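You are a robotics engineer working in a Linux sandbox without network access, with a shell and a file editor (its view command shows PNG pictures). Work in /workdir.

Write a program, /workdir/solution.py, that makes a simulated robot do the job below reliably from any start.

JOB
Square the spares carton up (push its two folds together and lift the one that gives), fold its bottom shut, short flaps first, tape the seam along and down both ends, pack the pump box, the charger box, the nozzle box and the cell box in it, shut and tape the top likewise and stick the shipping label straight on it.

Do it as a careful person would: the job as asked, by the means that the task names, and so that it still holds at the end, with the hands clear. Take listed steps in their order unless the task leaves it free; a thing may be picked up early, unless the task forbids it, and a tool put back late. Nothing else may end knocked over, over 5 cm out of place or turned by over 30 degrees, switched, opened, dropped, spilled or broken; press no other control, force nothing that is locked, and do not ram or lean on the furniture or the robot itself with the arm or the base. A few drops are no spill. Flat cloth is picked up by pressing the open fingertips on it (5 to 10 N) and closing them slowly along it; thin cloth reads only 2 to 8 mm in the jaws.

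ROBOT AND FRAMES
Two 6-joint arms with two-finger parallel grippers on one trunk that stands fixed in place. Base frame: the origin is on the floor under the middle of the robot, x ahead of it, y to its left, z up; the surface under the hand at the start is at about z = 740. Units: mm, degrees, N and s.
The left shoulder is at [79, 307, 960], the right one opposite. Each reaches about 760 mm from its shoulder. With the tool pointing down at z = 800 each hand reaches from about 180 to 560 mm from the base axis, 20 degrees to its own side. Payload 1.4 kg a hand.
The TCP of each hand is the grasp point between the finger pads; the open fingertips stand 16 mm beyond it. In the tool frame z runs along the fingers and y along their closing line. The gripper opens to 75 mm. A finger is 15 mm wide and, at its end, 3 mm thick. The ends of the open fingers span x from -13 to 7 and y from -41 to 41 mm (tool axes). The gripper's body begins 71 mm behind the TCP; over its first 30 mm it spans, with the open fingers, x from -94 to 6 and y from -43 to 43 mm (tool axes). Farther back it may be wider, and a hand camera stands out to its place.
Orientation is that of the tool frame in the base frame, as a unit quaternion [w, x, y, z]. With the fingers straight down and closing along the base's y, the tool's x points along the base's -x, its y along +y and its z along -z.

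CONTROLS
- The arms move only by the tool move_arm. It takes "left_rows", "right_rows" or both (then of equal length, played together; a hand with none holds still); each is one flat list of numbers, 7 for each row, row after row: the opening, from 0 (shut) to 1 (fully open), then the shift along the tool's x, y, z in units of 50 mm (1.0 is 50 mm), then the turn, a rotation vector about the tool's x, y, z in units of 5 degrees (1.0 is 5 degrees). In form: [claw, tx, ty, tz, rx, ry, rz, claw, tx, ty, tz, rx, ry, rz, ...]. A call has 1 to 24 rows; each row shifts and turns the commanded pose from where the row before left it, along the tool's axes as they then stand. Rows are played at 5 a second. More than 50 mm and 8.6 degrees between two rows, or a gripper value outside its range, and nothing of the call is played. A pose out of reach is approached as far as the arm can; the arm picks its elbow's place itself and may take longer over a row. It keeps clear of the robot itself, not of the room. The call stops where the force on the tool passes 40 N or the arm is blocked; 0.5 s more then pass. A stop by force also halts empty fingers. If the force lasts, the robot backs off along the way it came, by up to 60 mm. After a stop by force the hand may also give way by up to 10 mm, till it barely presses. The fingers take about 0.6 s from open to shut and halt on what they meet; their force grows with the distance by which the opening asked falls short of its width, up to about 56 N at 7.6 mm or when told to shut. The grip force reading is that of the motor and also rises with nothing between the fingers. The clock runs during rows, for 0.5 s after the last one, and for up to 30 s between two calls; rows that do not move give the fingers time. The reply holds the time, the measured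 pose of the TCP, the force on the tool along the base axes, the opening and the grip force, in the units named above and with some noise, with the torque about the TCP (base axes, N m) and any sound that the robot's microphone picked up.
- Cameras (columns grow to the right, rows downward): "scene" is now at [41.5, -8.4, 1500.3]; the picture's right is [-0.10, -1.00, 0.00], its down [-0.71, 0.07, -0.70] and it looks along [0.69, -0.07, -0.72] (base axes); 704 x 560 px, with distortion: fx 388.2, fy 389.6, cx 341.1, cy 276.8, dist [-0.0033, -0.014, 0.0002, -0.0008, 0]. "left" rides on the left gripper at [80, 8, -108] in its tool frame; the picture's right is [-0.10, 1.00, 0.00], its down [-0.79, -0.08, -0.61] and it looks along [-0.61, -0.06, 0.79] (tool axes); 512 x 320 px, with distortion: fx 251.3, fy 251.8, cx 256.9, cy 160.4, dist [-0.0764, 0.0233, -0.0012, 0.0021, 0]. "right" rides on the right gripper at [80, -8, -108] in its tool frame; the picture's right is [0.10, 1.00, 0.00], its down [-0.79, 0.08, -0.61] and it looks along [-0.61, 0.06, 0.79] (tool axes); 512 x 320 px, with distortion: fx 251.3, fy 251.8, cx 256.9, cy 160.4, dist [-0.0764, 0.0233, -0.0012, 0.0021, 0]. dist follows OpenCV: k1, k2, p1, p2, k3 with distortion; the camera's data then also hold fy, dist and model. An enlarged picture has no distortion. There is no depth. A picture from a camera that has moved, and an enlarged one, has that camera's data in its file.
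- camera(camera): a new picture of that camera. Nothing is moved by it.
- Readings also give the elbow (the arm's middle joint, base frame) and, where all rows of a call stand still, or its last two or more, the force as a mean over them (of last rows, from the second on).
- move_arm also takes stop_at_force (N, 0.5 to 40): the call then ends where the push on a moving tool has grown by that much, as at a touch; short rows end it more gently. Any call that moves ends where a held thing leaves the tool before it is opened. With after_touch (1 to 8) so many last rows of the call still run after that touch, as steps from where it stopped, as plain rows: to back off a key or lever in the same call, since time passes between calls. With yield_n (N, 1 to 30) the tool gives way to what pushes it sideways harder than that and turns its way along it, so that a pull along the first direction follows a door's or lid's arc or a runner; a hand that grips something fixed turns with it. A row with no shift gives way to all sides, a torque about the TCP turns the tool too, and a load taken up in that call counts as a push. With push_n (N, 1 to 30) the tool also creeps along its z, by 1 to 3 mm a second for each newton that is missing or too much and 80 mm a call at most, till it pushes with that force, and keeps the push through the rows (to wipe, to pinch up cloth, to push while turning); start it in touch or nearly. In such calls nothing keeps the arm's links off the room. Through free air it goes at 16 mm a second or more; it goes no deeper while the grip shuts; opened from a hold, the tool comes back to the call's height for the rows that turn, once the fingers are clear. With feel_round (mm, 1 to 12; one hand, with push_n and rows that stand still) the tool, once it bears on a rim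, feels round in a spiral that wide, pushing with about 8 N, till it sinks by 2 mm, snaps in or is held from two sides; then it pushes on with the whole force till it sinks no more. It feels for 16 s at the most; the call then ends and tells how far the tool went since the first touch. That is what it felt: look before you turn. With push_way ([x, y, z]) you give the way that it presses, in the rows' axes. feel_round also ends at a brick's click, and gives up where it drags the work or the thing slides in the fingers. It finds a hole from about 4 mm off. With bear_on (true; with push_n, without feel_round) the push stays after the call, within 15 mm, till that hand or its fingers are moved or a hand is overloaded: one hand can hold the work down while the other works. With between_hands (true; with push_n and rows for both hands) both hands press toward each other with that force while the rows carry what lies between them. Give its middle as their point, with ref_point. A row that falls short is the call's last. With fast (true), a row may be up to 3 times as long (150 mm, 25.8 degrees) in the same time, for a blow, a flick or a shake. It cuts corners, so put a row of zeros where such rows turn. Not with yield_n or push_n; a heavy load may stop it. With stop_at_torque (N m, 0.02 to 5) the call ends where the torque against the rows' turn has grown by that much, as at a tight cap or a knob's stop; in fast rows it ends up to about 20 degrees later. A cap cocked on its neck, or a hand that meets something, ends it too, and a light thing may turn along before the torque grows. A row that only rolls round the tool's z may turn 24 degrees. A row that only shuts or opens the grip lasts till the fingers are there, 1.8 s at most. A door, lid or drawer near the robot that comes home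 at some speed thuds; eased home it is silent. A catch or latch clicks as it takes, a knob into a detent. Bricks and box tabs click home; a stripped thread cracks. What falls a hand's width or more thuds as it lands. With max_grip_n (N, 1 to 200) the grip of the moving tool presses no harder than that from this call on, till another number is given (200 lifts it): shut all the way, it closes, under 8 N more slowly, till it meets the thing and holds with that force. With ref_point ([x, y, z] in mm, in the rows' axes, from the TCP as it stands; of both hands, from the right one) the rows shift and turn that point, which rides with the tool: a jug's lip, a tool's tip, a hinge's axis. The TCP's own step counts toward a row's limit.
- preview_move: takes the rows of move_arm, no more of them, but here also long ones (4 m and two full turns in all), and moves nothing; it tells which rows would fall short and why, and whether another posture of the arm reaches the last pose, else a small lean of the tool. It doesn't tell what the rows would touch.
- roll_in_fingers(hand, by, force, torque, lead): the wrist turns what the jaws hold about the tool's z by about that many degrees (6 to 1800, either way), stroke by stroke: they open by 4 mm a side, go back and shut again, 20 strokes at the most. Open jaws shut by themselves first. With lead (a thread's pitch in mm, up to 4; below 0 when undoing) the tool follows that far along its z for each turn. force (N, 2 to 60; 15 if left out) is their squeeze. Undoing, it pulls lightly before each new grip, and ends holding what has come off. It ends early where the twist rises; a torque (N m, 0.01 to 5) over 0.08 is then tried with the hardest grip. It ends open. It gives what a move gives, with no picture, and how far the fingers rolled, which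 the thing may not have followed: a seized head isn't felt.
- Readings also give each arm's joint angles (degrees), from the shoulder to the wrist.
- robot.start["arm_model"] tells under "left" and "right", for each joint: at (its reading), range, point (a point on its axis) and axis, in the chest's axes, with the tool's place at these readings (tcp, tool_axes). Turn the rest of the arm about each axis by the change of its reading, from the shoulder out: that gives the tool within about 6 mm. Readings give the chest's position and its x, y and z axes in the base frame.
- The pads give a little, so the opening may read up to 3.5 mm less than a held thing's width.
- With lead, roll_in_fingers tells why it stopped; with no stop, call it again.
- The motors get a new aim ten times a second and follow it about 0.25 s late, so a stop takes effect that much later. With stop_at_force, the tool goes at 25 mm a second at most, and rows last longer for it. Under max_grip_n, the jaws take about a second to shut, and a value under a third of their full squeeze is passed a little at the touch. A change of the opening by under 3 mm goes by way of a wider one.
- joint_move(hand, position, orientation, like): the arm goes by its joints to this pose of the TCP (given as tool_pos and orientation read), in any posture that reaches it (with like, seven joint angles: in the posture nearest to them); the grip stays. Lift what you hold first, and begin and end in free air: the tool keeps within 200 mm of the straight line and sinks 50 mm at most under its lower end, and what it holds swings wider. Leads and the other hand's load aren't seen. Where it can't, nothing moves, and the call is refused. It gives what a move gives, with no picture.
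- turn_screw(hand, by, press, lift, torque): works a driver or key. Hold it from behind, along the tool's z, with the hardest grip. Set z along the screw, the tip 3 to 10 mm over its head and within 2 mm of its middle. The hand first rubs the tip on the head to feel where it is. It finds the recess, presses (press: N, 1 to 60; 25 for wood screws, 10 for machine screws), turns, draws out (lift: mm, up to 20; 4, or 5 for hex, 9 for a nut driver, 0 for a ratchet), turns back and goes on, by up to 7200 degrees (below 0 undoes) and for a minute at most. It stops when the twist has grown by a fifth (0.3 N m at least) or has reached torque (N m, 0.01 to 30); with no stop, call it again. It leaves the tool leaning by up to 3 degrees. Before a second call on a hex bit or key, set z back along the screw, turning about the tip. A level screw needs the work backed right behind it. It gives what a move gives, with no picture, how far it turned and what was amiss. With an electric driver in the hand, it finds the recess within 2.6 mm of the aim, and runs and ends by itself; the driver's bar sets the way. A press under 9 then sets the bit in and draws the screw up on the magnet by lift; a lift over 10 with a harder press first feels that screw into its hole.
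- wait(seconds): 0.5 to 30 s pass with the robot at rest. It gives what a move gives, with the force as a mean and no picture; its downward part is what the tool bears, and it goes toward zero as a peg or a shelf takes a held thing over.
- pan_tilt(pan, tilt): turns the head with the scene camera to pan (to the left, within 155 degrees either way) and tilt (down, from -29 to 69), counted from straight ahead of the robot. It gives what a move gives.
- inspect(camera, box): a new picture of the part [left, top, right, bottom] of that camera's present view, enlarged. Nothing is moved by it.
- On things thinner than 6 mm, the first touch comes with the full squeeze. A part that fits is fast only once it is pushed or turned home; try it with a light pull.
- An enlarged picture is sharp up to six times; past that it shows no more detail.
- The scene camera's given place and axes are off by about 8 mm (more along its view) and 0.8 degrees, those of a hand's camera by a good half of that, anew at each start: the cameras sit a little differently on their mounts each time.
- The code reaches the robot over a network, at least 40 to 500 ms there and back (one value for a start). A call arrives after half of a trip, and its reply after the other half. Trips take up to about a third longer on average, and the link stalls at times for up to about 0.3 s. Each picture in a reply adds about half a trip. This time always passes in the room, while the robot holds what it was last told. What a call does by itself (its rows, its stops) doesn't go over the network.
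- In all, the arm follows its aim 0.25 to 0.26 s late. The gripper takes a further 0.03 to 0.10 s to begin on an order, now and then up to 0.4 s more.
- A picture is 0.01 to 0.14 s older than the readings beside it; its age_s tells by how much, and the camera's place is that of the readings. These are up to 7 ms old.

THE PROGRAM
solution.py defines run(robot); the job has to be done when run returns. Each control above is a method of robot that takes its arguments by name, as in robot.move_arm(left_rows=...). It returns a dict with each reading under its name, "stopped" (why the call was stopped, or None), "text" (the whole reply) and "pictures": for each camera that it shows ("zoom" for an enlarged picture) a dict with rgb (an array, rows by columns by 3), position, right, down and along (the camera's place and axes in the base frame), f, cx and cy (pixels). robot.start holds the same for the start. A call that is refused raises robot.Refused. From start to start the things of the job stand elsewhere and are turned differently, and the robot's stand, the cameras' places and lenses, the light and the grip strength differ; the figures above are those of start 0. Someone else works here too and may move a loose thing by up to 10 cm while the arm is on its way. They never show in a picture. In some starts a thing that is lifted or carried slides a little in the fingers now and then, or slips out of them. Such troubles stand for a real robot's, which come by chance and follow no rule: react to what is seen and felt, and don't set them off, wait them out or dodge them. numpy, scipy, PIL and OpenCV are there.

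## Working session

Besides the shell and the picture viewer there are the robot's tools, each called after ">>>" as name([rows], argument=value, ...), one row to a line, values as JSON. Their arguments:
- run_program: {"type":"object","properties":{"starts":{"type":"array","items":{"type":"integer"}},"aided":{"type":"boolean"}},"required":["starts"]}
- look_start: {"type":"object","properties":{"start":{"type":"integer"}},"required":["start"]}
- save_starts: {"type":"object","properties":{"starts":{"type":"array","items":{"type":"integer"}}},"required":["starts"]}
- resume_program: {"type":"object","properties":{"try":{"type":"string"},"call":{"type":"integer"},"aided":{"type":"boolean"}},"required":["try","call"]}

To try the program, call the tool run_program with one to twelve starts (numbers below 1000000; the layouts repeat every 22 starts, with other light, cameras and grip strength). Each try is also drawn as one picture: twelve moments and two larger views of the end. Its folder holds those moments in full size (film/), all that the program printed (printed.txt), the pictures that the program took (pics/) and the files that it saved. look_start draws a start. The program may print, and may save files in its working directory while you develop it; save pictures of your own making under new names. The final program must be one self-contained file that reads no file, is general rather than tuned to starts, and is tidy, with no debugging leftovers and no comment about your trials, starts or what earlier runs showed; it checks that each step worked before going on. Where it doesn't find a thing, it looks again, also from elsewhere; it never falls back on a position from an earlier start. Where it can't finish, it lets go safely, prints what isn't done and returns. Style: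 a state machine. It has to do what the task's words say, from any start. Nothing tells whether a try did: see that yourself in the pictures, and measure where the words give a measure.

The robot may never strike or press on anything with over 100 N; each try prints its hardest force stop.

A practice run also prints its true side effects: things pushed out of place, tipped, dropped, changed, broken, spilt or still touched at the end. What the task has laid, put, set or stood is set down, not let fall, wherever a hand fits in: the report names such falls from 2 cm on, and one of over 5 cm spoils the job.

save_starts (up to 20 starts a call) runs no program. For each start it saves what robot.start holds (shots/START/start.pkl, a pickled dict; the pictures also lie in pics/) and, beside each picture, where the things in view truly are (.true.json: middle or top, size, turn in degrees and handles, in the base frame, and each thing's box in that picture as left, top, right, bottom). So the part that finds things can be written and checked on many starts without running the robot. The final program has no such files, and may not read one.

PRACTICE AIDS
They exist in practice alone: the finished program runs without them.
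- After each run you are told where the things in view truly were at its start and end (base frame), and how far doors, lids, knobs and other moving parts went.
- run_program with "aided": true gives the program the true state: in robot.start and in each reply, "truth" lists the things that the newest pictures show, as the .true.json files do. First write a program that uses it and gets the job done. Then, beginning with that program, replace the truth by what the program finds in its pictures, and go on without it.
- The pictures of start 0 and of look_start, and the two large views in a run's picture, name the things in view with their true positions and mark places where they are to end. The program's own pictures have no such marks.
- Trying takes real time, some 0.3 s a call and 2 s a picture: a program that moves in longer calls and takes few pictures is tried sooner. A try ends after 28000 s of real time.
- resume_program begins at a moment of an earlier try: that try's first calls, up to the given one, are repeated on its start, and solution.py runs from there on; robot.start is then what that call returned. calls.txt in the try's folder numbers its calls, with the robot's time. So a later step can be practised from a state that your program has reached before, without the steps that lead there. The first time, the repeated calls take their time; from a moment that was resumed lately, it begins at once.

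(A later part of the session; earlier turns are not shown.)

>>> run_program(starts=[4,5,9,8,1,16,18,19,20], aided=true)

```text
start 4: the program ran to its end; ended at 2882 s after 1238 calls; force stops 1, the hardest at 40 N; side effects: none; picture: runs/095_start4/film.png
truly, at the start (base frame, mm): spares carton middle [346.0, -161.0, 742.0], turned -79.0 degrees; pump box middle [272.0, 39.0, 757.0], turned -68.0 degrees; spares carton inside top [302.0, -169.0, 828.0], turned -79.0 degrees; charger box middle [419.0, 122.0, 757.0], turned -94.0 degrees; nozzle box middle [417.0, 27.0, 754.0], turned 23.0 degrees; cell box middle [304.0, 132.0, 751.0], turned 8.0 degrees; shipping label middle [610.0, 112.0, 815.0], turned -112.0 degrees; spares carton back wall middle [377.0, -328.0, 752.0], turned to 178.0 degrees (shut 90.0, open 0.0); spares carton left wall middle [339.0, -127.0, 749.0], turned to 2.0 degrees (shut 90.0, open 0.0); spares carton back bottom flap middle [285.0, -345.0, 752.0], turned to 0.0 degrees (shut 90.0, open 0.0); spares carton front bottom flap middle [254.0, -178.0, 742.0], turned to 0.0 degrees (shut 90.0, open 0.0); spares carton left bottom flap middle [251.0, -143.0, 749.0], turned to 0.0 degrees (shut 90.0, open 0.0); spares carton back top flap middle [469.0, -311.0, 752.0], turned to 0.0 degrees (shut 90.0, open 0.0); spares carton front top flap middle [438.0, -144.0, 742.0], turned to 0.0 degrees (shut 90.0, open 0.0); spares carton left top flap middle [428.0, -110.0, 749.0], turned to 0.0 degrees (shut 90.0, open 0.0); carton leaflet middle [635.0, -226.0, 873.0], turned -91.0 degrees
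truly, at the end (base frame, mm): spares carton middle [417.0, -120.0, 792.0], turned -66.0 degrees; pump box middle [395.0, -133.0, 764.0], turned -67.0 degrees; spares carton inside top [338.0, -155.0, 748.0], turned -66.0 degrees; charger box middle [284.0, -179.0, 764.0], turned 116.0 degrees; nozzle box middle [343.0, -157.0, 757.0], turned 115.0 degrees; cell box middle [341.0, -157.0, 782.0], turned 114.0 degrees; shipping label middle [610.0, 112.0, 815.0], turned -112.0 degrees; folded teal t-shirt middle [257.0, 396.0, 769.0], turned -89.0 degrees; folded teal t-shirt middle [265.0, 387.0, 749.0], turned -91.0 degrees; red tape gun middle [442.0, -570.0, 769.0], turned 30.0 degrees
truly, parts that move: spares carton back wall turns from 90 (shut) to 0 (open) degrees: 178 at the start, 45 to 178 on the way, 92.1 at the end; spares carton left wall turns from 90 (shut) to 0 (open) degrees: 2 at the start, 2 to 135 on the way, 87.9 at the end; spares carton back bottom flap turns from 90 (shut) to 0 (open) degrees: 0 at the start, 0 to 90.3 on the way, 90 at the end; spares carton front bottom flap turns from 90 (shut) to 0 (open) degrees: 0 at the start, 0 to 90.3 on the way, 90 at the end; spares carton left bottom flap turns from 90 (shut) to 0 (open) degrees: 0 at the start, 0 to 153.8 on the way, 89.7 at the end; spares carton back top flap turns from 90 (shut) to 0 (open) degrees: 0 at the start, -2.6 to 90.4 on the way, 90.1 at the end; spares carton front top flap turns from 90 (shut) to 0 (open) degrees: 0 at the start, -0.2 to 90.3 on the way, 90.3 at the end; spares carton left top flap turns from 90 (shut) to 0 (open) degrees: 0 at the start, 0 to 154.6 on the way, 91.7 at the end
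319 pop_open: the gun is in the way
1138 the seam is not taped all along
1330 the seam is not taped all along
1524 the seam is not taped all along
1812 stand: the cell is in the way
2878 the seam is not taped all along
2878 too many fold_long

start 5: the program ran to its end; ended at 2232 s after 1094 calls; force stops 1, the hardest at 40 N; side effects: none; picture: runs/095_start5/film.png
truly, at the start (base frame, mm): spares carton middle [476.0, -155.0, 742.0], turned -78.0 degrees; pump box middle [446.0, 77.0, 757.0], turned -155.0 degrees; spares carton inside top [433.0, -165.0, 828.0], turned -78.0 degrees; charger box middle [613.0, 42.0, 757.0], turned -143.0 degrees; nozzle box middle [620.0, 143.0, 754.0], turned -100.0 degrees; cell box middle [541.0, 159.0, 751.0], turned -22.0 degrees; shipping label middle [789.0, 113.0, 815.0], turned -88.0 degrees; spares carton left bottom flap middle [381.0, -140.0, 749.0], turned to 0.0 degrees (shut 90.0, open 0.0); spares carton front bottom flap middle [385.0, -175.0, 742.0], turned to 0.0 degrees (shut 90.0, open 0.0); spares carton left wall middle [469.0, -121.0, 749.0], turned to 2.0 degrees (shut 90.0, open 0.0); spares carton back bottom flap middle [421.0, -341.0, 752.0], turned to 0.0 degrees (shut 90.0, open 0.0); folded teal t-shirt middle [407.0, 396.0, 769.0], turned -89.0 degrees; folded teal t-shirt middle [415.0, 387.0, 749.0], turned -91.0 degrees; spares carton left top flap middle [557.0, -101.0, 749.0], turned to 0.0 degrees (shut 90.0, open 0.0); spares carton back wall middle [513.0, -321.0, 752.0], turned to 178.0 degrees (shut 90.0, open 0.0); spares carton front top flap middle [568.0, -135.0, 742.0], turned to 0.0 degrees (shut 90.0, open 0.0)
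truly, at the end (base frame, mm): spares carton middle [511.0, -104.0, 792.0], turned -52.0 degrees; pump box middle [494.0, -117.0, 764.0], turned 127.0 degrees; spares carton inside top [443.0, -157.0, 748.0], turned -52.0 degrees; charger box middle [395.0, -193.0, 764.0], turned 128.0 degrees; nozzle box middle [447.0, -153.0, 757.0], turned -53.0 degrees; cell box middle [446.0, -155.0, 782.0], turned -53.0 degrees; shipping label middle [478.0, -134.0, 845.0], turned -142.0 degrees; folded teal t-shirt middle [407.0, 396.0, 769.0], turned -89.0 degrees; folded teal t-shirt middle [415.0, 387.0, 749.0], turned -91.0 degrees
truly, parts that move: spares carton left bottom flap turns from 90 (shut) to 0 (open) degrees: 0 at the start, 0 to 154.5 on the way, 89.7 at the end; spares carton front bottom flap turns from 90 (shut) to 0 (open) degrees: 0 at the start, 0 to 90.4 on the way, 90 at the end; spares carton left wall turns from 90 (shut) to 0 (open) degrees: 2 at the start, 2 to 135 on the way, 90.4 at the end; spares carton back bottom flap turns from 90 (shut) to 0 (open) degrees: 0 at the start, 0 to 90.4 on the way, 89.9 at the end; spares carton left top flap turns from 90 (shut) to 0 (open) degrees: 0 at the start, 0 to 151.8 on the way, 90.9 at the end; spares carton back wall turns from 90 (shut) to 0 (open) degrees: 178 at the start, 45 to 178 on the way, 89.6 at the end; spares carton front top flap turns from 90 (shut) to 0 (open) degrees: 0 at the start, -2.1 to 90.3 on the way, 90.3 at the end; spares carton back top flap turns from 90 (shut) to 0 (open) degrees: 0 at the start, -1.2 to 90.3 on the way, 89.8 at the end
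803 fetch_gun: stopped in row 13 (right hand): the arm was blocked (hand o
2230 The job is done.

start 9: the program ran to its end; ended at 1071 s after 524 calls; force stops 0; side effects: none; picture: runs/095_start9/film.png
truly, at the start (base frame, mm): pump box middle [515.0, -22.0, 757.0], turned -8.0 degrees; spares carton inside top [454.0, -201.0, 828.0], turned -95.0 degrees; charger box middle [648.0, -14.0, 757.0], turned 31.0 degrees; nozzle box middle [414.0, 59.0, 754.0], turned -49.0 degrees; cell box middle [587.0, 92.0, 751.0], turned -128.0 degrees; shipping label middle [773.0, 66.0, 815.0], turned -94.0 degrees; spares carton front bottom flap middle [405.0, -197.0, 742.0], turned to 0.0 degrees (shut 90.0, open 0.0); spares carton left bottom flap middle [412.0, -162.0, 749.0], turned to 0.0 degrees (shut 90.0, open 0.0); folded teal t-shirt middle [407.0, 346.0, 769.0], turned -89.0 degrees; spares carton back bottom flap middle [390.0, -366.0, 752.0], turned to 0.0 degrees (shut 90.0, open 0.0); folded teal t-shirt middle [415.0, 337.0, 749.0], turned -91.0 degrees; spares carton left wall middle [502.0, -170.0, 749.0], turned to 2.0 degrees (shut 90.0, open 0.0); spares carton back wall middle [484.0, -374.0, 752.0], turned to 178.0 degrees (shut 90.0, open 0.0); spares carton left top flap middle [591.0, -178.0, 749.0], turned to 0.0 degrees (shut 90.0, open 0.0); spares carton front top flap middle [592.0, -213.0, 742.0], turned to 0.0 degrees (shut 90.0, open 0.0); spares carton back top flap middle [577.0, -383.0, 752.0], turned to 0.0 degrees (shut 90.0, open 0.0)
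truly, at the end (base frame, mm): spares carton middle [390.0, -209.0, 876.0], turned -53.0 degrees; pump box middle [500.0, 118.0, 757.0], turned 0.0 degrees; charger box middle [659.0, 8.0, 757.0], turned 29.0 degrees; nozzle box middle [414.0, 59.0, 754.0], turned -49.0 degrees; cell box middle [587.0, 92.0, 751.0], turned -128.0 degrees; shipping label middle [773.0, 66.0, 815.0], turned -94.0 degrees; red tape gun middle [666.0, -637.0, 769.0], turned 10.0 degrees; spares carton right top flap middle [535.0, -256.0, 787.0], turned to -0.0 degrees (shut 90.0, open 0.0); spares carton front top flap middle [391.0, -208.0, 783.0], turned to 2.2 degrees (shut 90.0, open 0.0); spares carton right bottom flap middle [510.0, -221.0, 920.0], turned to 93.6 degrees (shut 90.0, open 0.0); carton leaflet middle [797.0, -288.0, 873.0], turned -89.0 degrees
truly, parts that move: spares carton front bottom flap turns from 90 (shut) to 0 (open) degrees: 0 at the start, 0 to 87.6 on the way, 50.8 at the end; spares carton left bottom flap turns from 90 (shut) to 0 (open) degrees: 0 at the start, 0 to 150.6 on the way, 90.4 at the end; spares carton back bottom flap turns from 90 (shut) to 0 (open) degrees: 0 at the start, 0 to 90.3 on the way, 52.7 at the end; spares carton left wall turns from 90 (shut) to 0 (open) degrees: 2 at the start, 2 to 135 on the way, 87.7 at the end; spares carton back wall turns from 90 (shut) to 0 (open) degrees: 178 at the start, 45 to 178 on the way, 92.3 at the end; spares carton left top flap turns from 90 (shut) to 0 (open) degrees: 0 at the start, 0 to 2.2 on the way, 1.1 at the end; spares carton front top flap turns from 90 (shut) to 0 (open) degrees: 0 at the start, -0.5 to 4.4 on the way, 2.2 at the end; spares carton back top flap turns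 from 90 (shut) to 0 (open) degrees: 0 at the start, -0.1 to 8.8 on the way, 1.8 at the end
404 raise_walls: the pump is in the way
929 fetch_gun: stopped in row 12 (right hand): the arm was blocked (hand o
952 fetch_gun: stopped in row 12 (right hand): the arm was blocked (hand o
976 fetch_gun: stopped in row 12 (right hand): the arm was blocked (hand o
1000 fetch_gun: stopped in row 12 (right hand): the arm was blocked (hand o
1024 fetch_gun: stopped in row 12 (right hand): the arm was blocked (hand o
1047 fetch_gun: stopped in row 12 (right hand): the arm was blocked (hand o
1070 fetch_gun: stopped in row 12 (right hand): the arm was blocked (hand o
1070 HALT

start 8: the program ran to its end; ended at 478 s after 295 calls; force stops 0; side effects: none; picture: runs/095_start8/film.png
truly, at the start (base frame, mm): spares carton middle [404.0, -274.0, 742.0], turned -86.0 degrees; pump box middle [347.0, -13.0, 757.0], turned 74.0 degrees; spares carton inside top [360.0, -278.0, 828.0], turned -86.0 degrees; charger box middle [539.0, -60.0, 757.0], turned -71.0 degrees; nozzle box middle [573.0, 29.0, 754.0], turned 173.0 degrees; cell box middle [432.0, -56.0, 751.0], turned 47.0 degrees; shipping label middle [731.0, 32.0, 815.0], turned -89.0 degrees; spares carton left bottom flap middle [312.0, -246.0, 749.0], turned to 0.0 degrees (shut 90.0, open 0.0); spares carton front bottom flap middle [311.0, -282.0, 742.0], turned to 0.0 degrees (shut 90.0, open 0.0); folded teal t-shirt middle [357.0, 296.0, 769.0], turned -89.0 degrees; spares carton left wall middle [401.0, -239.0, 749.0], turned to 2.0 degrees (shut 90.0, open 0.0); folded teal t-shirt middle [365.0, 287.0, 749.0], turned -91.0 degrees; spares carton left top flap middle [491.0, -232.0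, 749.0], turned to 0.0 degrees (shut 90.0, open 0.0); spares carton back bottom flap middle [324.0, -451.0, 752.0], turned to 0.0 degrees (shut 90.0, open 0.0); spares carton front top flap middle [498.0, -267.0, 742.0], turned to 0.0 degrees (shut 90.0, open 0.0); spares carton back wall middle [417.0, -444.0, 752.0], turned to 178.0 degrees (shut 90.0, open 0.0)
truly, at the end (base frame, mm): spares carton middle [413.0, -334.0, 742.0], turned -83.0 degrees; pump box middle [347.0, -13.0, 757.0], turned 74.0 degrees; charger box middle [539.0, -60.0, 757.0], turned -71.0 degrees; nozzle box middle [573.0, 29.0, 754.0], turned 173.0 degrees; cell box middle [432.0, -56.0, 751.0], turned 47.0 degrees; shipping label middle [731.0, 32.0, 815.0], turned -89.0 degrees; spares carton right bottom flap middle [338.0, -461.0, 828.0], turned to -0.0 degrees (shut 90.0, open 0.0); spares carton back bottom flap middle [318.0, -336.0, 915.0], turned to 0.0 degrees (shut 90.0, open 0.0); spares carton right wall middle [428.0, -449.0, 829.0], turned to 93.4 degrees (shut 90.0, open 0.0); spares carton back wall middle [411.0, -323.0, 915.0], turned to 86.6 degrees (shut 90.0, open 0.0); spares carton front bottom flap middle [320.0, -346.0, 742.0], turned to 0.2 degrees (shut 90.0, open 0.0)
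truly, parts that move: spares carton left bottom flap turns from 90 (shut) to 0 (open) degrees: 0 at the start, 0 to 0 on the way, 0 at the end; spares carton front bottom flap turns from 90 (shut) to 0 (open) degrees: 0 at the start, 0 to 0.2 on the way, 0.2 at the end; spares carton left wall turns from 90 (shut) to 0 (open) degrees: 2 at the start, 2 to 135 on the way, 93.4 at the end; spares carton left top flap turns from 90 (shut) to 0 (open) degrees: 0 at the start, 0 to 0 on the way, 0 at the end; spares carton back bottom flap turns from 90 (shut) to 0 (open) degrees: 0 at the start, 0 to 0 on the way, 0 at the end; spares carton front top flap turns from 90 (shut) to 0 (open) degrees: 0 at the start, 0 to 0.1 on the way, 0.1 at the end; spares carton back wall turns from 90 (shut) to 0 (open) degrees: 178 at the start, 45 to 178 on the way, 86.6 at the end; spares carton back top flap turns from 90 (shut) to 0 (open) degrees: 0 at the start, 0 to 0 on the way, 0 at the end
467 stand: no room for the hands
467 stand: no room for the hands
467 stand: no room for the hands
467 stand: no room for the hands
467 stand: no room for the hands
467 stand: no room for the hands
467 stand: no room for the hands
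467 HALT

start 1: the program ran to its end; ended at 2535 s after 1077 calls; force stops 0; side effects: none; picture: runs/095_start1/film.png
truly, at the start (base frame, mm): spares carton middle [366.0, -72.0, 742.0], turned -78.0 degrees; pump box middle [389.0, 134.0, 757.0], turned 94.0 degrees; spares carton inside top [322.0, -82.0, 828.0], turned -78.0 degrees; charger box middle [487.0, 114.0, 757.0], turned -169.0 degrees; nozzle box middle [482.0, 202.0, 754.0], turned 139.0 degrees; cell box middle [303.0, 222.0, 751.0], turned 156.0 degrees; shipping label middle [683.0, 115.0, 815.0], turned -83.0 degrees; spares carton left wall middle [358.0, -38.0, 749.0], turned to 2.0 degrees (shut 90.0, open 0.0); spares carton left bottom flap middle [271.0, -57.0, 749.0], turned to 0.0 degrees (shut 90.0, open 0.0); spares carton front bottom flap middle [274.0, -92.0, 742.0], turned to 0.0 degrees (shut 90.0, open 0.0); spares carton left top flap middle [446.0, -19.0, 749.0], turned to 0.0 degrees (shut 90.0, open 0.0); spares carton front top flap middle [458.0, -53.0, 742.0], turned to 0.0 degrees (shut 90.0, open 0.0); spares carton back wall middle [402.0, -238.0, 752.0], turned to 178.0 degrees (shut 90.0, open 0.0); spares carton back bottom flap middle [310.0, -258.0, 752.0], turned to 0.0 degrees (shut 90.0, open 0.0); spares carton back top flap middle [494.0, -219.0, 752.0], turned to 0.0 degrees (shut 90.0, open 0.0); folded teal t-shirt middle [307.0, 446.0, 769.0], turned -89.0 degrees
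truly, at the end (base frame, mm): spares carton middle [452.0, -96.0, 792.0], turned -54.0 degrees; pump box middle [435.0, -109.0, 764.0], turned 125.0 degrees; spares carton inside top [381.0, -147.0, 748.0], turned -54.0 degrees; charger box middle [336.0, -184.0, 764.0], turned 127.0 degrees; nozzle box middle [388.0, -144.0, 759.0], turned -55.0 degrees; cell box middle [388.0, -150.0, 784.0], turned 125.0 degrees; shipping label middle [415.0, -124.0, 845.0], turned -145.0 degrees; folded teal t-shirt middle [307.0, 446.0, 769.0], turned -89.0 degrees; folded teal t-shirt middle [315.0, 437.0, 749.0], turned -91.0 degrees
truly, parts that move: spares carton left wall turns from 90 (shut) to 0 (open) degrees: 2 at the start, 2 to 135 on the way, 88.2 at the end; spares carton left bottom flap turns from 90 (shut) to 0 (open) degrees: 0 at the start, 0 to 154.1 on the way, 89.7 at the end; spares carton front bottom flap turns from 90 (shut) to 0 (open) degrees: 0 at the start, 0 to 90.3 on the way, 90 at the end; spares carton left top flap turns from 90 (shut) to 0 (open) degrees: 0 at the start, 0 to 153.2 on the way, 91.7 at the end; spares carton front top flap turns from 90 (shut) to 0 (open) degrees: 0 at the start, 0 to 90.3 on the way, 90.3 at the end; spares carton back wall turns from 90 (shut) to 0 (open) degrees: 178 at the start, 45 to 178 on the way, 91.8 at the end; spares carton back bottom flap turns from 90 (shut) to 0 (open) degrees: 0 at the start, 0 to 90.3 on the way, 90 at the end; spares carton back top flap turns from 90 (shut) to 0 (open) degrees: 0 at the start, -1.1 to 90.4 on the way, 89.8 at the end
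422 raise_walls: the gun is in the way
458 raise_walls: the pump is in the way
1416 pack: something is in the way inside the carton
2531 The job is done.

start 16: the program ran to its end; ended at 2409 s after 1167 calls; force stops 0; side effects: none; picture: runs/095_start16/film.png
truly, at the start (base frame, mm): spares carton middle [475.0, -200.0, 742.0], turned -90.0 degrees; pump box middle [369.0, 65.0, 757.0], turned 38.0 degrees; spares carton inside top [430.0, -200.0, 828.0], turned -90.0 degrees; charger box middle [505.0, 108.0, 757.0], turned 38.0 degrees; nozzle box middle [580.0, -51.0, 754.0], turned 1.0 degrees; cell box middle [604.0, 51.0, 751.0], turned -140.0 degrees; shipping label middle [715.0, 10.0, 815.0], turned -90.0 degrees; spares carton left bottom flap middle [385.0, -165.0, 749.0], turned to 0.0 degrees (shut 90.0, open 0.0); spares carton front bottom flap middle [381.0, -200.0, 742.0], turned to 0.0 degrees (shut 90.0, open 0.0); spares carton left wall middle [475.0, -165.0, 749.0], turned to 2.0 degrees (shut 90.0, open 0.0); spares carton back bottom flap middle [381.0, -370.0, 752.0], turned to 0.0 degrees (shut 90.0, open 0.0); spares carton left top flap middle [565.0, -165.0, 749.0], turned to 0.0 degrees (shut 90.0, open 0.0); spares carton back wall middle [475.0, -370.0, 752.0], turned to 178.0 degrees (shut 90.0, open 0.0); spares carton front top flap middle [569.0, -200.0, 742.0], turned to 0.0 degrees (shut 90.0, open 0.0); folded teal t-shirt middle [357.0, 346.0, 769.0], turned -89.0 degrees; folded teal t-shirt middle [365.0, 337.0, 749.0], turned -91.0 degrees
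truly, at the end (base frame, mm): spares carton middle [491.0, -130.0, 792.0], turned -61.0 degrees; pump box middle [474.0, -141.0, 764.0], turned -61.0 degrees; spares carton inside top [416.0, -172.0, 748.0], turned -61.0 degrees; charger box middle [364.0, -201.0, 764.0], turned -62.0 degrees; cell box middle [421.0, -171.0, 782.0], turned -61.0 degrees; shipping label middle [457.0, -154.0, 845.0], turned -150.0 degrees; folded teal t-shirt middle [357.0, 346.0, 769.0], turned -89.0 degrees; folded teal t-shirt middle [365.0, 337.0, 749.0], turned -91.0 degrees
truly, parts that move: spares carton left bottom flap turns from 90 (shut) to 0 (open) degrees: 0 at the start, 0 to 157.2 on the way, 89.7 at the end; spares carton front bottom flap turns from 90 (shut) to 0 (open) degrees: 0 at the start, 0 to 90.5 on the way, 89.9 at the end; spares carton left wall turns from 90 (shut) to 0 (open) degrees: 2 at the start, 2 to 135 on the way, 90.2 at the end; spares carton back bottom flap turns from 90 (shut) to 0 (open) degrees: 0 at the start, 0 to 90.5 on the way, 89.9 at the end; spares carton left top flap turns from 90 (shut) to 0 (open) degrees: 0 at the start, 0 to 155.6 on the way, 92.1 at the end; spares carton back wall turns from 90 (shut) to 0 (open) degrees: 178 at the start, 45 to 178 on the way, 89.8 at the end; spares carton front top flap turns from 90 (shut) to 0 (open) degrees: 0 at the start, -2.3 to 90.3 on the way, 90.3 at the end; spares carton back top flap turns from 90 (shut) to 0 (open) degrees: 0 at the start, 0 to 90.3 on the way, 89.8 at the end
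838 fetch_gun: what a hand held has slipped from it
949 tape: a pose was out of reach
994 the seam is not taped all along
1248 stand: the pump is in the way
2406 The job is done.

start 18: the program ran to its end; ended at 1989 s after 1031 calls; force stops 0; side effects: none; picture: runs/095_start18/film.png
truly, at the start (base frame, mm): spares carton middle [425.0, -50.0, 742.0], turned -90.0 degrees; pump box middle [311.0, 191.0, 757.0], turned 59.0 degrees; spares carton inside top [380.0, -50.0, 828.0], turned -90.0 degrees; charger box middle [534.0, 256.0, 757.0], turned 55.0 degrees; nozzle box middle [419.0, 256.0, 754.0], turned 120.0 degrees; cell box middle [472.0, 149.0, 751.0], turned -112.0 degrees; shipping label middle [665.0, 160.0, 815.0], turned -90.0 degrees; spares carton front bottom flap middle [331.0, -50.0, 742.0], turned to 0.0 degrees (shut 90.0, open 0.0); spares carton left bottom flap middle [335.0, -15.0, 749.0], turned to 0.0 degrees (shut 90.0, open 0.0); spares carton back bottom flap middle [331.0, -220.0, 752.0], turned to 0.0 degrees (shut 90.0, open 0.0); spares carton left wall middle [425.0, -15.0, 749.0], turned to 2.0 degrees (shut 90.0, open 0.0); spares carton back wall middle [425.0, -220.0, 752.0], turned to 178.0 degrees (shut 90.0, open 0.0); spares carton front top flap middle [519.0, -50.0, 742.0], turned to 0.0 degrees (shut 90.0, open 0.0); spares carton left top flap middle [515.0, -15.0, 749.0], turned to 0.0 degrees (shut 90.0, open 0.0); spares carton back top flap middle [519.0, -220.0, 752.0], turned to 0.0 degrees (shut 90.0, open 0.0); folded teal t-shirt middle [307.0, 496.0, 769.0], turned -89.0 degrees
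truly, at the end (base frame, mm): spares carton middle [461.0, -102.0, 792.0], turned -55.0 degrees; pump box middle [444.0, -113.0, 764.0], turned -55.0 degrees; spares carton inside top [390.0, -152.0, 748.0], turned -55.0 degrees; charger box middle [343.0, -184.0, 764.0], turned -55.0 degrees; nozzle box middle [396.0, -146.0, 757.0], turned 124.0 degrees; cell box middle [393.0, -147.0, 782.0], turned 125.0 degrees; shipping label middle [427.0, -128.0, 845.0], turned -144.0 degrees; folded teal t-shirt middle [307.0, 496.0, 769.0], turned -89.0 degrees; folded teal t-shirt middle [315.0, 487.0, 749.0], turned -91.0 degrees
truly, parts that move: spares carton front bottom flap turns from 90 (shut) to 0 (open) degrees: 0 at the start, 0 to 90.3 on the way, 90 at the end; spares carton left bottom flap turns from 90 (shut) to 0 (open) degrees: 0 at the start, 0 to 155.7 on the way, 89.7 at the end; spares carton back bottom flap turns from 90 (shut) to 0 (open) degrees: 0 at the start, 0 to 90.4 on the way, 89.9 at the end; spares carton left wall turns from 90 (shut) to 0 (open) degrees: 2 at the start, 2 to 135 on the way, 91.7 at the end; spares carton back wall turns from 90 (shut) to 0 (open) degrees: 178 at the start, 45 to 178 on the way, 88.3 at the end; spares carton front top flap turns from 90 (shut) to 0 (open) degrees: 0 at the start, 0 to 90.3 on the way, 90.2 at the end; spares carton left top flap turns from 90 (shut) to 0 (open) degrees: 0 at the start, 0 to 155.7 on the way, 90 at the end; spares carton back top flap turns from 90 (shut) to 0 (open) degrees: 0 at the start, -1.7 to 90.3 on the way, 89.8 at the end
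1988 The job is done.

start 19: the program ran to its end; ended at 1137 s after 551 calls; force stops 10, the hardest at 40 N; side effects: none; picture: runs/095_start19/film.png
truly, at the start (base frame, mm): spares carton middle [425.0, -200.0, 742.0], turned -90.0 degrees; pump box middle [318.0, 107.0, 757.0], turned 148.0 degrees; spares carton inside top [380.0, -200.0, 828.0], turned -90.0 degrees; charger box middle [556.0, -24.0, 757.0], turned -179.0 degrees; nozzle box middle [468.0, -1.0, 754.0], turned -90.0 degrees; cell box middle [390.0, 12.0, 751.0], turned -95.0 degrees; shipping label middle [665.0, 10.0, 815.0], turned -90.0 degrees; spares carton front bottom flap middle [331.0, -200.0, 742.0], turned to 0.0 degrees (shut 90.0, open 0.0); spares carton left bottom flap middle [335.0, -165.0, 749.0], turned to 0.0 degrees (shut 90.0, open 0.0); spares carton left wall middle [425.0, -165.0, 749.0], turned to 2.0 degrees (shut 90.0, open 0.0); spares carton back bottom flap middle [331.0, -370.0, 752.0], turned to 0.0 degrees (shut 90.0, open 0.0); spares carton back wall middle [425.0, -370.0, 752.0], turned to 178.0 degrees (shut 90.0, open 0.0); spares carton left top flap middle [515.0, -165.0, 749.0], turned to 0.0 degrees (shut 90.0, open 0.0); spares carton front top flap middle [519.0, -200.0, 742.0], turned to 0.0 degrees (shut 90.0, open 0.0); spares carton back top flap middle [519.0, -370.0, 752.0], turned to 0.0 degrees (shut 90.0, open 0.0); folded teal t-shirt middle [307.0, 346.0, 769.0], turned -89.0 degrees
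truly, at the end (base frame, mm): spares carton middle [325.0, -247.0, 876.0], turned -56.0 degrees; pump box middle [318.0, 107.0, 757.0], turned 148.0 degrees; spares carton inside top [397.0, -198.0, 921.0], turned -56.0 degrees; charger box middle [556.0, -24.0, 757.0], turned -179.0 degrees; nozzle box middle [468.0, -1.0, 754.0], turned -90.0 degrees; cell box middle [390.0, 12.0, 751.0], turned -95.0 degrees; shipping label middle [665.0, 10.0, 815.0], turned -90.0 degrees; red tape gun middle [531.0, -611.0, 769.0], turned 67.0 degrees; spares carton right top flap middle [466.0, -299.0, 787.0], turned to -0.0 degrees (shut 90.0, open 0.0); spares carton right wall middle [466.0, -299.0, 876.0], turned to 89.3 degrees (shut 90.0, open 0.0); folded teal t-shirt middle [307.0, 346.0, 769.0], turned -89.0 degrees; folded teal t-shirt middle [315.0, 337.0, 749.0], turned -91.0 degrees; spares carton right bottom flap middle [442.0, -263.0, 922.0], turned to 91.9 degrees (shut 90.0, open 0.0); carton leaflet middle [689.0, -284.0, 873.0], turned -90.0 degrees; spares carton front top flap middle [326.0, -246.0, 783.0], turned to 0.9 degrees (shut 90.0, open 0.0)
truly, parts that move: spares carton front bottom flap turns from 90 (shut) to 0 (open) degrees: 0 at the start, 0 to 90.4 on the way, 53.3 at the end; spares carton left bottom flap turns from 90 (shut) to 0 (open) degrees: 0 at the start, 0 to 160.3 on the way, 96.2 at the end; spares carton left wall turns from 90 (shut) to 0 (open) degrees: 2 at the start, 2 to 135 on the way, 89.3 at the end; spares carton back bottom flap turns from 90 (shut) to 0 (open) degrees: 0 at the start, 0 to 90.4 on the way, 52.6 at the end; spares carton back wall turns from 90 (shut) to 0 (open) degrees: 178 at the start, 45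 to 178 on the way, 90.7 at the end; spares carton left top flap turns from 90 (shut) to 0 (open) degrees: 0 at the start, 0 to 0 on the way, -0 at the end; spares carton front top flap turns from 90 (shut) to 0 (open) degrees: 0 at the start, -2.3 to 1.2 on the way, 0.9 at the end; spares carton back top flap turns from 90 (shut) to 0 (open) degrees: 0 at the start, 0 to 4.5 on the way, 1.5 at the end
956 tape: the gun is held up
992 the seam is not taped all along
1026 tape: stopped in row 3 (right hand): the arm was blocked; the commande
1033 the right arm did not come clear: stopped in row 6 (right hand): the a
1041 put_gun_down: a pose was out of reach
1062 the seam is not taped all along
1082 fetch_gun: the gun is not between the fingers
1099 fetch_gun: stopped in row 4 (right hand): the force on the tool passed
1116 fetch_gun: stopped in row 3 (right hand): the force on the tool passed
1136 fetch_gun: stopped in row 5 (right hand): the force on the tool passed
1136 HALT

start 20: the program ran to its end; ended at 2327 s after 1190 calls; force stops 0; side effects: none; picture: runs/095_start20/film.png
truly, at the start (base frame, mm): spares carton middle [476.0, -236.0, 742.0], turned -88.0 degrees; pump box middle [367.0, -11.0, 757.0], turned -69.0 degrees; spares carton inside top [432.0, -238.0, 828.0], turned -88.0 degrees; charger box middle [395.0, 98.0, 757.0], turned -12.0 degrees; nozzle box middle [549.0, 91.0, 754.0], turned 108.0 degrees; cell box middle [529.0, -37.0, 751.0], turned -131.0 degrees; shipping label middle [654.0, 93.0, 815.0], turned -99.0 degrees; folded teal t-shirt middle [357.0, 346.0, 769.0], turned -89.0 degrees; spares carton left bottom flap middle [385.0, -205.0, 749.0], turned to 0.0 degrees (shut 90.0, open 0.0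); spares carton front bottom flap middle [383.0, -240.0, 742.0], turned to 0.0 degrees (shut 90.0, open 0.0); folded teal t-shirt middle [365.0, 337.0, 749.0], turned -91.0 degrees; spares carton back bottom flap middle [390.0, -410.0, 752.0], turned to 0.0 degrees (shut 90.0, open 0.0); spares carton left wall middle [475.0, -201.0, 749.0], turned to 2.0 degrees (shut 90.0, open 0.0); spares carton back wall middle [484.0, -406.0, 752.0], turned to 178.0 degrees (shut 90.0, open 0.0); spares carton left top flap middle [565.0, -198.0, 749.0], turned to 0.0 degrees (shut 90.0, open 0.0); spares carton front top flap middle [570.0, -232.0, 742.0], turned to 0.0 degrees (shut 90.0, open 0.0)
truly, at the end (base frame, mm): spares carton middle [496.0, -175.0, 792.0], turned -60.0 degrees; pump box middle [477.0, -183.0, 764.0], turned 120.0 degrees; charger box middle [371.0, -249.0, 764.0], turned -60.0 degrees; nozzle box middle [426.0, -216.0, 757.0], turned 120.0 degrees; cell box middle [426.0, -216.0, 782.0], turned 119.0 degrees; shipping label middle [461.0, -203.0, 845.0], turned -151.0 degrees; folded teal t-shirt middle [357.0, 346.0, 769.0], turned -89.0 degrees; folded teal t-shirt middle [365.0, 337.0, 749.0], turned -91.0 degrees; red tape gun middle [507.0, -595.0, 769.0], turned 10.0 degrees
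truly, parts that move: spares carton left bottom flap turns from 90 (shut) to 0 (open) degrees: 0 at the start, 0 to 153.2 on the way, 89.7 at the end; spares carton front bottom flap turns from 90 (shut) to 0 (open) degrees: 0 at the start, 0 to 90.3 on the way, 90 at the end; spares carton back bottom flap turns from 90 (shut) to 0 (open) degrees: 0 at the start, 0 to 90.3 on the way, 89.9 at the end; spares carton left wall turns from 90 (shut) to 0 (open) degrees: 2 at the start, 2 to 135 on the way, 89.9 at the end; spares carton back wall turns from 90 (shut) to 0 (open) degrees: 178 at the start, 45 to 178 on the way, 90.1 at the end; spares carton left top flap turns from 90 (shut) to 0 (open) degrees: 0 at the start, 0 to 153.2 on the way, 92 at the end; spares carton front top flap turns from 90 (shut) to 0 (open) degrees: 0 at the start, -2.3 to 90.4 on the way, 90.3 at the end; spares carton back top flap turns from 90 (shut) to 0 (open) degrees: 0 at the start, -1.2 to 90.4 on the way, 89.9 at the end
286 pop_open: the gun is in the way
943 tape: the gun is held up
987 the seam is not taped all along
1269 stand: the charger is in the way
2325 The job is done.
```

```bash
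cd /workdir; f(){ sed -n "/== $2/,/== $3/p" runs/095_start$1/log.txt | cut -c1-190; }; echo "#### 4"; f 4 'fetch_gun' 'lay_down' | grep -v "fold [0-9]" | head -120
```

```text
#### 4
== fetch_gun 917
red(-4 4 1) == fetch_gun 959
red(-6 6 1) == tape 974
  see carton [ 328.6 -162.6] yaw 27.7 l 88 r 94 f 48 n 52 err [-1 -4 -1 -4  3 -1  1]
  gun seen-model roller [-3.5  4.1 -1.2] rot [ 0.7  0.8 -1.2] true-seen [2.8 0.2 6.2]
  plan hold l 0.03 (-64,54)-(-64,54)
  see carton [ 328.2 -162.5] yaw 28.6 l 88 r 94 f 90 n 90 err [-3 -4  0 -4  3  0  0]
    roll -160 -50 -25 0 0 | -2 -162 -47 | F [ 4.7  1.2 -1.3] sh 0 0 0 | ao 1 1 -1  [255.0, -201.0, 876.0] y-6
    roll -160 -50 -25 0 0 | -0 -162 -49 | F [ 3.6  1.  -1. ] sh 0 0 0 | ao 1 2 -2  [255.0, -201.0, 876.0] y-6
    roll -132 -50 -25 5 0 | -2 -131 -50 | F [ 5.3  6.8 -1.9] sh 0 1 0 | ao 2 2 -2 rip [255.0, -201.0, 876.0] y-6
    roll -132 -50 -25 5 0 | -1 -131 -51 | F [ 5.5  6.8 -1.8] sh 0 1 0 | ao 3 2 -1  [255.0, -201.0, 876.0] y-6
    roll -132 -33 -25 5 0 | -1 -131 -38 | F [ 3.9  6.1 -0.1] sh 0 1 0 | ao 3 2 1 rip [255.0, -201.0, 876.0] y-6
    roll -132 -16 -25 5 0 | 0 -131 -19 | F [2.6 5.6 0.6] sh 0 1 0 | ao 3 2 3 rip [255.0, -201.0, 876.0] y-6
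    roll -140 -6 -25 0 0 | 3 -140 -5 | F [0.8 0.4 0.4] sh 0 1 0 | ao 1 3 2  [255.0, -201.0, 876.0] y-6
    roll -140 21 -22 0 0 | 1 -136 22 | F [0.7 0.1 0.2] sh 0 1 0 | ao 1 1 1  [255.0, -201.0, 876.0] y-6
    roll -108 23 -8 0 0 | 2 -111 28 | F [ 2.   0.6 -1.7] sh 0 1 0 | ao -0 3 -1  [255.0, -201.0, 876.0] y-6
    roll -108 11 0 0 -5 | -4 -103 4 | F [ 0.2  0.1 -3.9] sh 0 1 -5 | ao 2 1 -1 rip [254.0, -202.0, 876.0] y-6
    roll -108 11 0 0 -8 | -2 -103 3 | F [ 2.1  0.3 -8.5] sh 0 1 -7 | ao 3 -1 -1  [254.0, -202.0, 876.0] y-6
    roll -80 11 0 0 -8 | 4 -95 3 | F [ 1.   1.1 -7.7] sh 0 1 -7 | ao 1 5 -1 rip [254.0, -202.0, 876.0] y-6
    roll -50 11 0 0 -8 | 4 -61 3 | F [-0.2  1.2 -6.8] sh 0 1 -8 | ao -1 11 -1 rip [254.0, -202.0, 876.0] y-6
  plan  l 1.00 (-112,21)-(-112,21)
    roll -15 11 0 0 -8 | 2 -15 3 | F [-0.1  0.9 -7.3] sh 0 1 -8 | ao -2 12 -1 rip, rip [252.0, -203.0, 876.0] y-6
    roll 20 11 5 0 -8 | 0 23 3 | F [-0.4  0.8 -7.2] sh 0 1 -8 | ao -2 11 -1 rip [252.0, -203.0, 876.0] y-6
    roll 55 11 15 0 -8 | -0 57 2 | F [-1.5  0.8 -6.5] sh 0 1 -9 | ao -2 10 -1 rip, rip [252.0, -203.0, 876.0] y-6
    roll 85 11 29 0 -8 | -5 86 2 | F [ 0.1  0.4 -7.6] sh 0 1 -9 | ao 1 10 -1 rip, rip [253.0, -202.0, 876.0] y-6
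    roll 105 11 41 0 -7 | -4 101 2 | F [-1.1  1.3 -6.1] sh 0 1 -9 | ao 3 12 -1  [253.0, -202.0, 876.0] y-6
    roll 110 17 45 0 0 | 2 120 9 | F [0.5 0.3 0.2] sh 0 1 -9 | ao 2 8 -2 rip [253.0, -202.0, 876.0] y-6
    roll 143 15 50 0 0 | -1 146 5 | F [1.1 0.4 0.6] sh 0 1 -9 | ao 2 7 -1  [253.0, -202.0, 876.0] y-6
    roll 144 -13 53 0 0 | -1 146 -22 | F [2.7 0.4 1.2] sh 0 1 -9 | ao 3 7 -1  [253.0, -202.0, 876.0] y-6
    roll 132 -13 53 -5 0 | -4 128 -18 | F [ 6.  -5.5  0.5] sh 0 -3 -9 | ao 5 7 -3 rip [253.0, -202.0, 876.0] y-6
    roll 132 -13 53 -5 0 | 0 128 -20 | F [ 3.8 -5.6 -0.1] sh 0 -4 -9 | ao 5 7 -3  [254.0, -202.0, 876.0] y-6
    roll 132 -32 53 -5 0 | -1 128 -39 | F [ 6.1 -6.4 -0.2] sh 0 -4 -9 | ao 5 7 -4 rip [254.0, -202.0, 876.0] y-6
    roll 132 -50 53 -5 0 | -0 127 -58 | F [ 5.3 -6.3 -0.4] sh 0 -4 -9 | ao 5 7 -5 rip [254.0, -202.0, 876.0] y-6
    roll 133 -50 45 -4 0 | 3 128 -61 | F [ 0.6 -3.7 -0.2] sh 0 -4 -9 | ao 4 7 -3  [254.0, -202.0, 876.0] y-6
    roll 135 -50 35 -3 0 | 4 133 -60 | F [-1.9 -2.2 -0.3] sh 0 -4 -9 | ao 2 7 -3 snap [254.0, -202.0, 876.0] y-6
    roll 138 -50 25 -2 0 | 4 139 -57 | F [-0.1 -1.7 -1.3] sh 0 -3 -9 | ao -0 7 -4  [254.0, -202.0, 876.0] y-6
    roll 150 -44 30 0 0 | -3 148 -58 | F [-0.7  0.5  0.8] sh 0 -3 -9 | ao 1 7 -1  [254.0, -202.0, 876.0] y-6
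    roll 170 0 30 0 0 | -0 171 -10 | F [-0.3  0.2  0.1] sh 0 -3 -9 | ao 1 5 -0  [254.0, -202.0, 876.0] y-6
    roll 160 60 20 0 0 | 1 161 50 | F [-0.9  0.3  0.5] sh 0 -3 -9 | ao 0 3 0  [254.0, -202.0, 876.0] y-6
== put_gun_down 1098
== check_tape 1138
  see carton [ 329.1 -163.1] yaw 27.9 l 88 r 94 f 96 n 87 err [-1 -3 -1 -4  3  5 -3]
  tape [1.  1.  0.9 0.8 0.3]
the seam is not taped all along
== fold_long 1138
  see carton [ 328.8 -162.9] yaw 27.8 l 88 r 94 f 92 n 87 err [-1 -3 -1 -4  3  2 -3]
== fetch_gun 1138
red(-6 6 1) == tape 1166
  see carton [ 328.9 -162.9] yaw 27.9 l 88 r 94 f 92 n 87 err [-1 -3 -1 -4  3  2 -3]
  gun seen-model roller [-6.7  3.1 -0.1] rot [ 0.6  1.4 -1.4] true-seen [2.6 0.3 4.3]
  plan hold l 0.03 (-64,54)-(-64,54)
  see carton [ 328.9 -163.1] yaw 28.5 l 88 r 94 f 90 n 90 err [-2 -4  0 -4  3  0  0]
    roll -160 -50 -25 0 0 | -2 -160 -48 | F [ 4.1  0.9 -0.5] sh 0 0 0 | ao 1 0 -1  [255.0, -201.0, 876.0] y-6
    roll -160 -50 -25 0 0 | -0 -162 -49 | F [ 4.   1.  -0.7] sh 0 0 0 | ao 1 1 -1  [255.0, -201.0, 876.0] y-6
    roll -132 -50 -25 5 0 | -2 -133 -49 | F [ 6.4  7.1 -2.3] sh 0 -1 0 | ao 2 1 -2 rip [255.0, -201.0, 876.0] y-6
    roll -132 -50 -25 5 0 | -1 -132 -50 | F [ 6.2  7.  -2. ] sh 0 -1 0 | ao 3 1 -2  [255.0, -201.0, 876.0] y-6
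    roll -132 -33 -25 5 0 | -1 -133 -39 | F [3.2 5.9 0.1] sh 0 -1 0 | ao 3 1 1 rip [255.0, -201.0, 876.0] y-6
    roll -132 -16 -25 5 0 | 0 -132 -18 | F [3.1 5.8 0.4] sh 0 -1 0 | ao 3 1 2 rip [255.0, -201.0, 876.0] y-6
    roll -140 -6 -25 0 0 | 2 -143 -5 | F [ 3.2  0.9 -0.1] sh 0 -1 0 | ao 2 2 2  [255.0, -201.0, 876.0] y-6
    roll -140 21 -22 0 0 | 1 -140 22 | F [ 2.9  0.7 -0.5] sh 0 -1 0 | ao 2 2 1  [255.0, -201.0, 876.0] y-6
    roll -108 23 -8 0 0 | 4 -109 25 | F [-0.3  0.1  0.1] sh 0 -1 0 | ao 0 2 -0  [255.0, -202.0, 876.0] y-6
    roll -108 11 0 0 -5 | -7 -105 5 | F [ 1.3  0.1 -4.9] sh 0 -1 -4 | ao 3 0 -0 rip [255.0, -202.0, 876.0] y-6
    roll -108 11 0 0 -8 | -3 -106 5 | F [ 3.1  0.4 -9.5] sh 0 -1 -6 | ao 5 -1 -0  [255.0, -202.0, 876.0] y-6
    roll -80 11 0 0 -8 | 3 -95 5 | F [ 1.3  0.9 -8. ] sh 0 -1 -6 | ao 3 5 -0 rip [255.0, -202.0, 876.0] y-6
    roll -50 11 0 0 -8 | 4 -61 5 | F [ 0.6  0.9 -7.6] sh 0 -1 -6 | ao 2 10 -0 rip [255.0, -202.0, 876.0] y-6
  plan  l 0.94 (-112,21)-(-112,21)
    roll -15 11 0 0 -8 | 3 -18 5 | F [ 0.1  0.8 -7.4] sh 0 -1 -6 | ao -0 11 -0 rip, rip [253.0, -203.0, 876.0] y-6
    roll 20 11 5 0 -8 | 2 19 5 | F [-1.1  0.3 -6.5] sh 0 -1 -6 | ao -1 11 -0 rip [253.0, -203.0, 876.0] y-6
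    roll 55 11 15 0 -8 | -2 56 4 | F [-1.3  0.8 -6.4] sh 0 -1 -6 | ao -0 11 -0 rip, rip [253.0, -203.0, 876.0] y-6
    roll 85 11 29 0 -8 | -5 84 5 | F [-0.2  0.6 -7.3] sh 0 -1 -6 | ao 2 11 -0 rip [254.0, -203.0, 876.0] y-6
    roll 105 11 41 0 -7 | -3 105 5 | F [ 0.5  0.4 -6.8] sh 0 -1 -6 | ao 3 11 -0 rip, rip [254.0, -202.0, 876.0] y-6
    roll 110 17 45 0 0 | 0 116 10 | F [0.9 0.2 0.5] sh 0 -1 -6 | ao 3 8 1  [254.0, -202.0, 876.0] y-6
    roll 143 15 50 0 0 | 1 144 8 | F [-0.6  0.6  0.5] sh 0 -1 -6 | ao 3 7 1  [254.0, -202.0, 876.0] y-6
    roll 144 -13 53 0 0 | 1 148 -18 | F [ 0.6 -0.1 -0.2] sh 0 -1 -6 | ao 2 5 0  [254.0, -202.0, 876.0] y-6
    roll 132 -13 53 -5 0 | -5 129 -17 | F [ 6.5 -6.5 -0. ] sh 0 -2 -6 | ao 5 5 -1 rip [254.0, -202.0, 876.0] y-6
    roll 132 -13 53 -5 0 | -0 129 -19 | F [ 3.7 -6.3 -0.6] sh 0 -3 -6 | ao 5 5 -1  [254.0, -202.0, 876.0] y-6
    roll 132 -32 53 -5 0 | 2 128 -36 | F [ 1.8 -6.2 -1.4] sh 0 -3 -6 | ao 4 5 -2 rip [254.0, -202.0, 876.0] y-6
    roll 132 -50 53 -5 0 | 1 128 -54 | F [ 1.2 -5.9 -1.3] sh 0 -3 -6 | ao 3 5 -3 rip [254.0, -203.0, 876.0] y-6
    roll 133 -50 45 -4 0 | -0 129 -59 | F [ 2.  -4.4 -0.5] sh 0 -4 -6 | ao 4 5 -2  [254.0, -203.0, 876.0] y-6
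    roll 135 -50 35 -3 0 | 3 133 -56 | F [-0.9 -2.7 -0.7] sh 0 -3 -6 | ao 2 5 -2 snap [254.0, -202.0, 876.0] y-6
    roll 138 -50 25 -2 0 | 3 139 -54 | F [ 0.  -1.8 -1.5] sh 0 -2 -6 | ao 0 5 -3  [255.0, -202.0, 876.0] y-6
    roll 150 -44 30 0 0 | -1 149 -55 | F [-0.7  0.3  0.8] sh 0 -2 -6 | ao 1 4 -1  [255.0, -202.0, 876.0] y-6
    roll 170 0 30 0 0 | -0 169 -9 | F [-1.4  0.3  0.6] sh 0 -2 -6 | ao 1 4 0  [255.0, -202.0, 876.0] y-6
    roll 160 60 20 0 0 | 2 159 52 | F [-2.1  0.5  1.4] sh 0 -2 -6 | ao -0 3 1  [255.0, -202.0, 876.0] y-6
== put_gun_down 1291
== check_tape 1330
  see carton [ 329.1 -163.4] yaw 27.9 l 88 r 94 f 92 n 87 err [-2 -3 -1 -4  3  2 -3]
  tape [1.  1.  0.9 0.8 0.4]
the seam is not taped all along
== fold_long 1330
  see carton [ 329.  -163.1] yaw 27.9 l 88 r 94 f 92 n 86 err [-2 -3 -1 -4  3  2 -4]
== fetch_gun 1330
red(-6 6 1) == tape 1360
  see carton [ 329.2 -163.6] yaw 27.9 l 88 r 94 f 93 n 88 err [-2 -4 -1 -4  3  2 -2]
  gun seen-model roller [-6.   3.8 -0.2] rot [ 1.   1.4 -1.6] true-seen [2.3 0.8 5.6]
  plan hold l 0.03 (-64,54)-(-64,54)
  see carton [ 330.3 -163.3] yaw 28.3 l 88 r 94 f 90 n 90 err [-3 -4 -1 -4  3  0  0]
    roll -160 -50 -25 0 0 | -2 -161 -48 | F [ 5.1  1.1 -0.7] sh 0 0 0 | ao 1 0 -1  [257.0, -201.0, 876.0] y-6
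    roll -160 -50 -25 0 0 | -0 -163 -49 | F [ 4.9  1.2 -0.9] sh 0 0 0 | ao 1 2 -1  [257.0, -201.0, 876.0] y-6
    roll -132 -50 -25 5 0 | -1 -131 -51 | F [ 4.2  6.5 -1.4] sh 0 1 0 | ao 2 2 -1 rip [257.0, -201.0, 876.0] y-6
    roll -132 -50 -25 5 0 | -1 -131 -51 | F [ 4.2  6.4 -1.2] sh 0 1 0 | ao 2 2 -0  [257.0, -201.0, 876.0] y-6
    roll -132 -33 -25 5 0 | -1 -131 -37 | F [ 3.6  6.  -0.2] sh 0 1 0 | ao 3 2 1 rip [257.0, -201.0, 876.0] y-6
    roll -132 -16 -25 5 0 | -1 -131 -19 | F [3.4 5.9 0.3] sh 0 1 0 | ao 3 2 3 rip [257.0, -201.0, 876.0] y-6
    roll -140 -6 -25 0 0 | 1 -141 -4 | F [ 4.2  1.1 -0.3] sh 0 1 0 | ao 2 2 2  [257.0, -201.0, 876.0] y-6
    roll -140 21 -22 0 0 | 2 -138 19 | F [-0.5 -0.2  1. ] sh 0 1 0 | ao 1 2 3  [257.0, -201.0, 876.0] y-6
    roll -108 23 -8 0 0 | 2 -109 27 | F [ 0.8  0.4 -0.7] sh 0 1 0 | ao 0 2 0  [257.0, -201.0, 876.0] y-6
    roll -108 11 0 0 -5 | -7 -104 5 | F [ 0.8  0.2 -4.3] sh 0 1 -5 | ao 3 0 0 rip [257.0, -202.0, 876.0] y-6
    roll -108 11 0 0 -8 | -4 -104 3 | F [ 2.9  0.5 -9. ] sh 0 1 -7 | ao 6 -1 0  [257.0, -202.0, 876.0] y-6
    roll -80 11 0 0 -8 | 6 -94 4 | F [ 0.5  1.  -7.4] sh 0 1 -7 | ao 3 5 0 rip [257.0, -202.0, 876.0] y-6
    roll -50 11 0 0 -8 | 7 -60 4 | F [-1.2  1.  -5.9] sh 0 1 -7 | ao -0 10 0 rip [257.0, -202.0, 876.0] y-6
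  plan  l 0.93 (-112,21)-(-112,21)
    roll -15 11 0 0 -8 | 1 -15 4 | F [-0.2  0.9 -7.1] sh 0 1 -7 | ao -1 10 0 rip, rip [254.0, -203.0, 876.0] y-6
    roll 20 11 5 0 -8 | 1 20 3 | F [-1.3  0.7 -6.3] sh 0 1 -8 | ao -1 11 0 rip [254.0, -203.0, 876.0] y-6
    roll 55 11 15 0 -8 | -1 58 3 | F [-1.9  0.8 -6.1] sh 0 1 -8 | ao -1 10 0 rip, rip [254.0, -203.0, 876.0] y-6
    roll 85 11 29 0 -8 | -5 83 3 | F [-0.7  0.8 -7. ] sh 0 1 -8 | ao 1 11 0 rip [255.0, -203.0, 876.0] y-6
    roll 105 11 41 0 -7 | -4 102 3 | F [-0.3  0.8 -6.7] sh 0 1 -8 | ao 4 12 0 rip [255.0, -203.0, 876.0] y-6
    roll 110 17 45 0 0 | -0 116 7 | F [-0.2  0.6  0.6] sh 0 1 -8 | ao 4 9 1 rip [255.0, -203.0, 876.0] y-6
    roll 143 15 50 0 0 | 1 149 8 | F [0.3 0.4 0.6] sh 0 1 -8 | ao 3 7 1  [255.0, -203.0, 876.0] y-6
    roll 144 -13 53 0 0 | 1 148 -19 | F [-0.1  0.1 -0. ] sh 0 1 -8 | ao 2 5 0  [255.0, -203.0, 876.0] y-6
    roll 132 -13 53 -5 0 | -3 128 -17 | F [ 2.  -5.4 -0.4] sh 0 -3 -8 | ao 4 5 -1 rip [255.0, -203.0, 876.0] y-6
```

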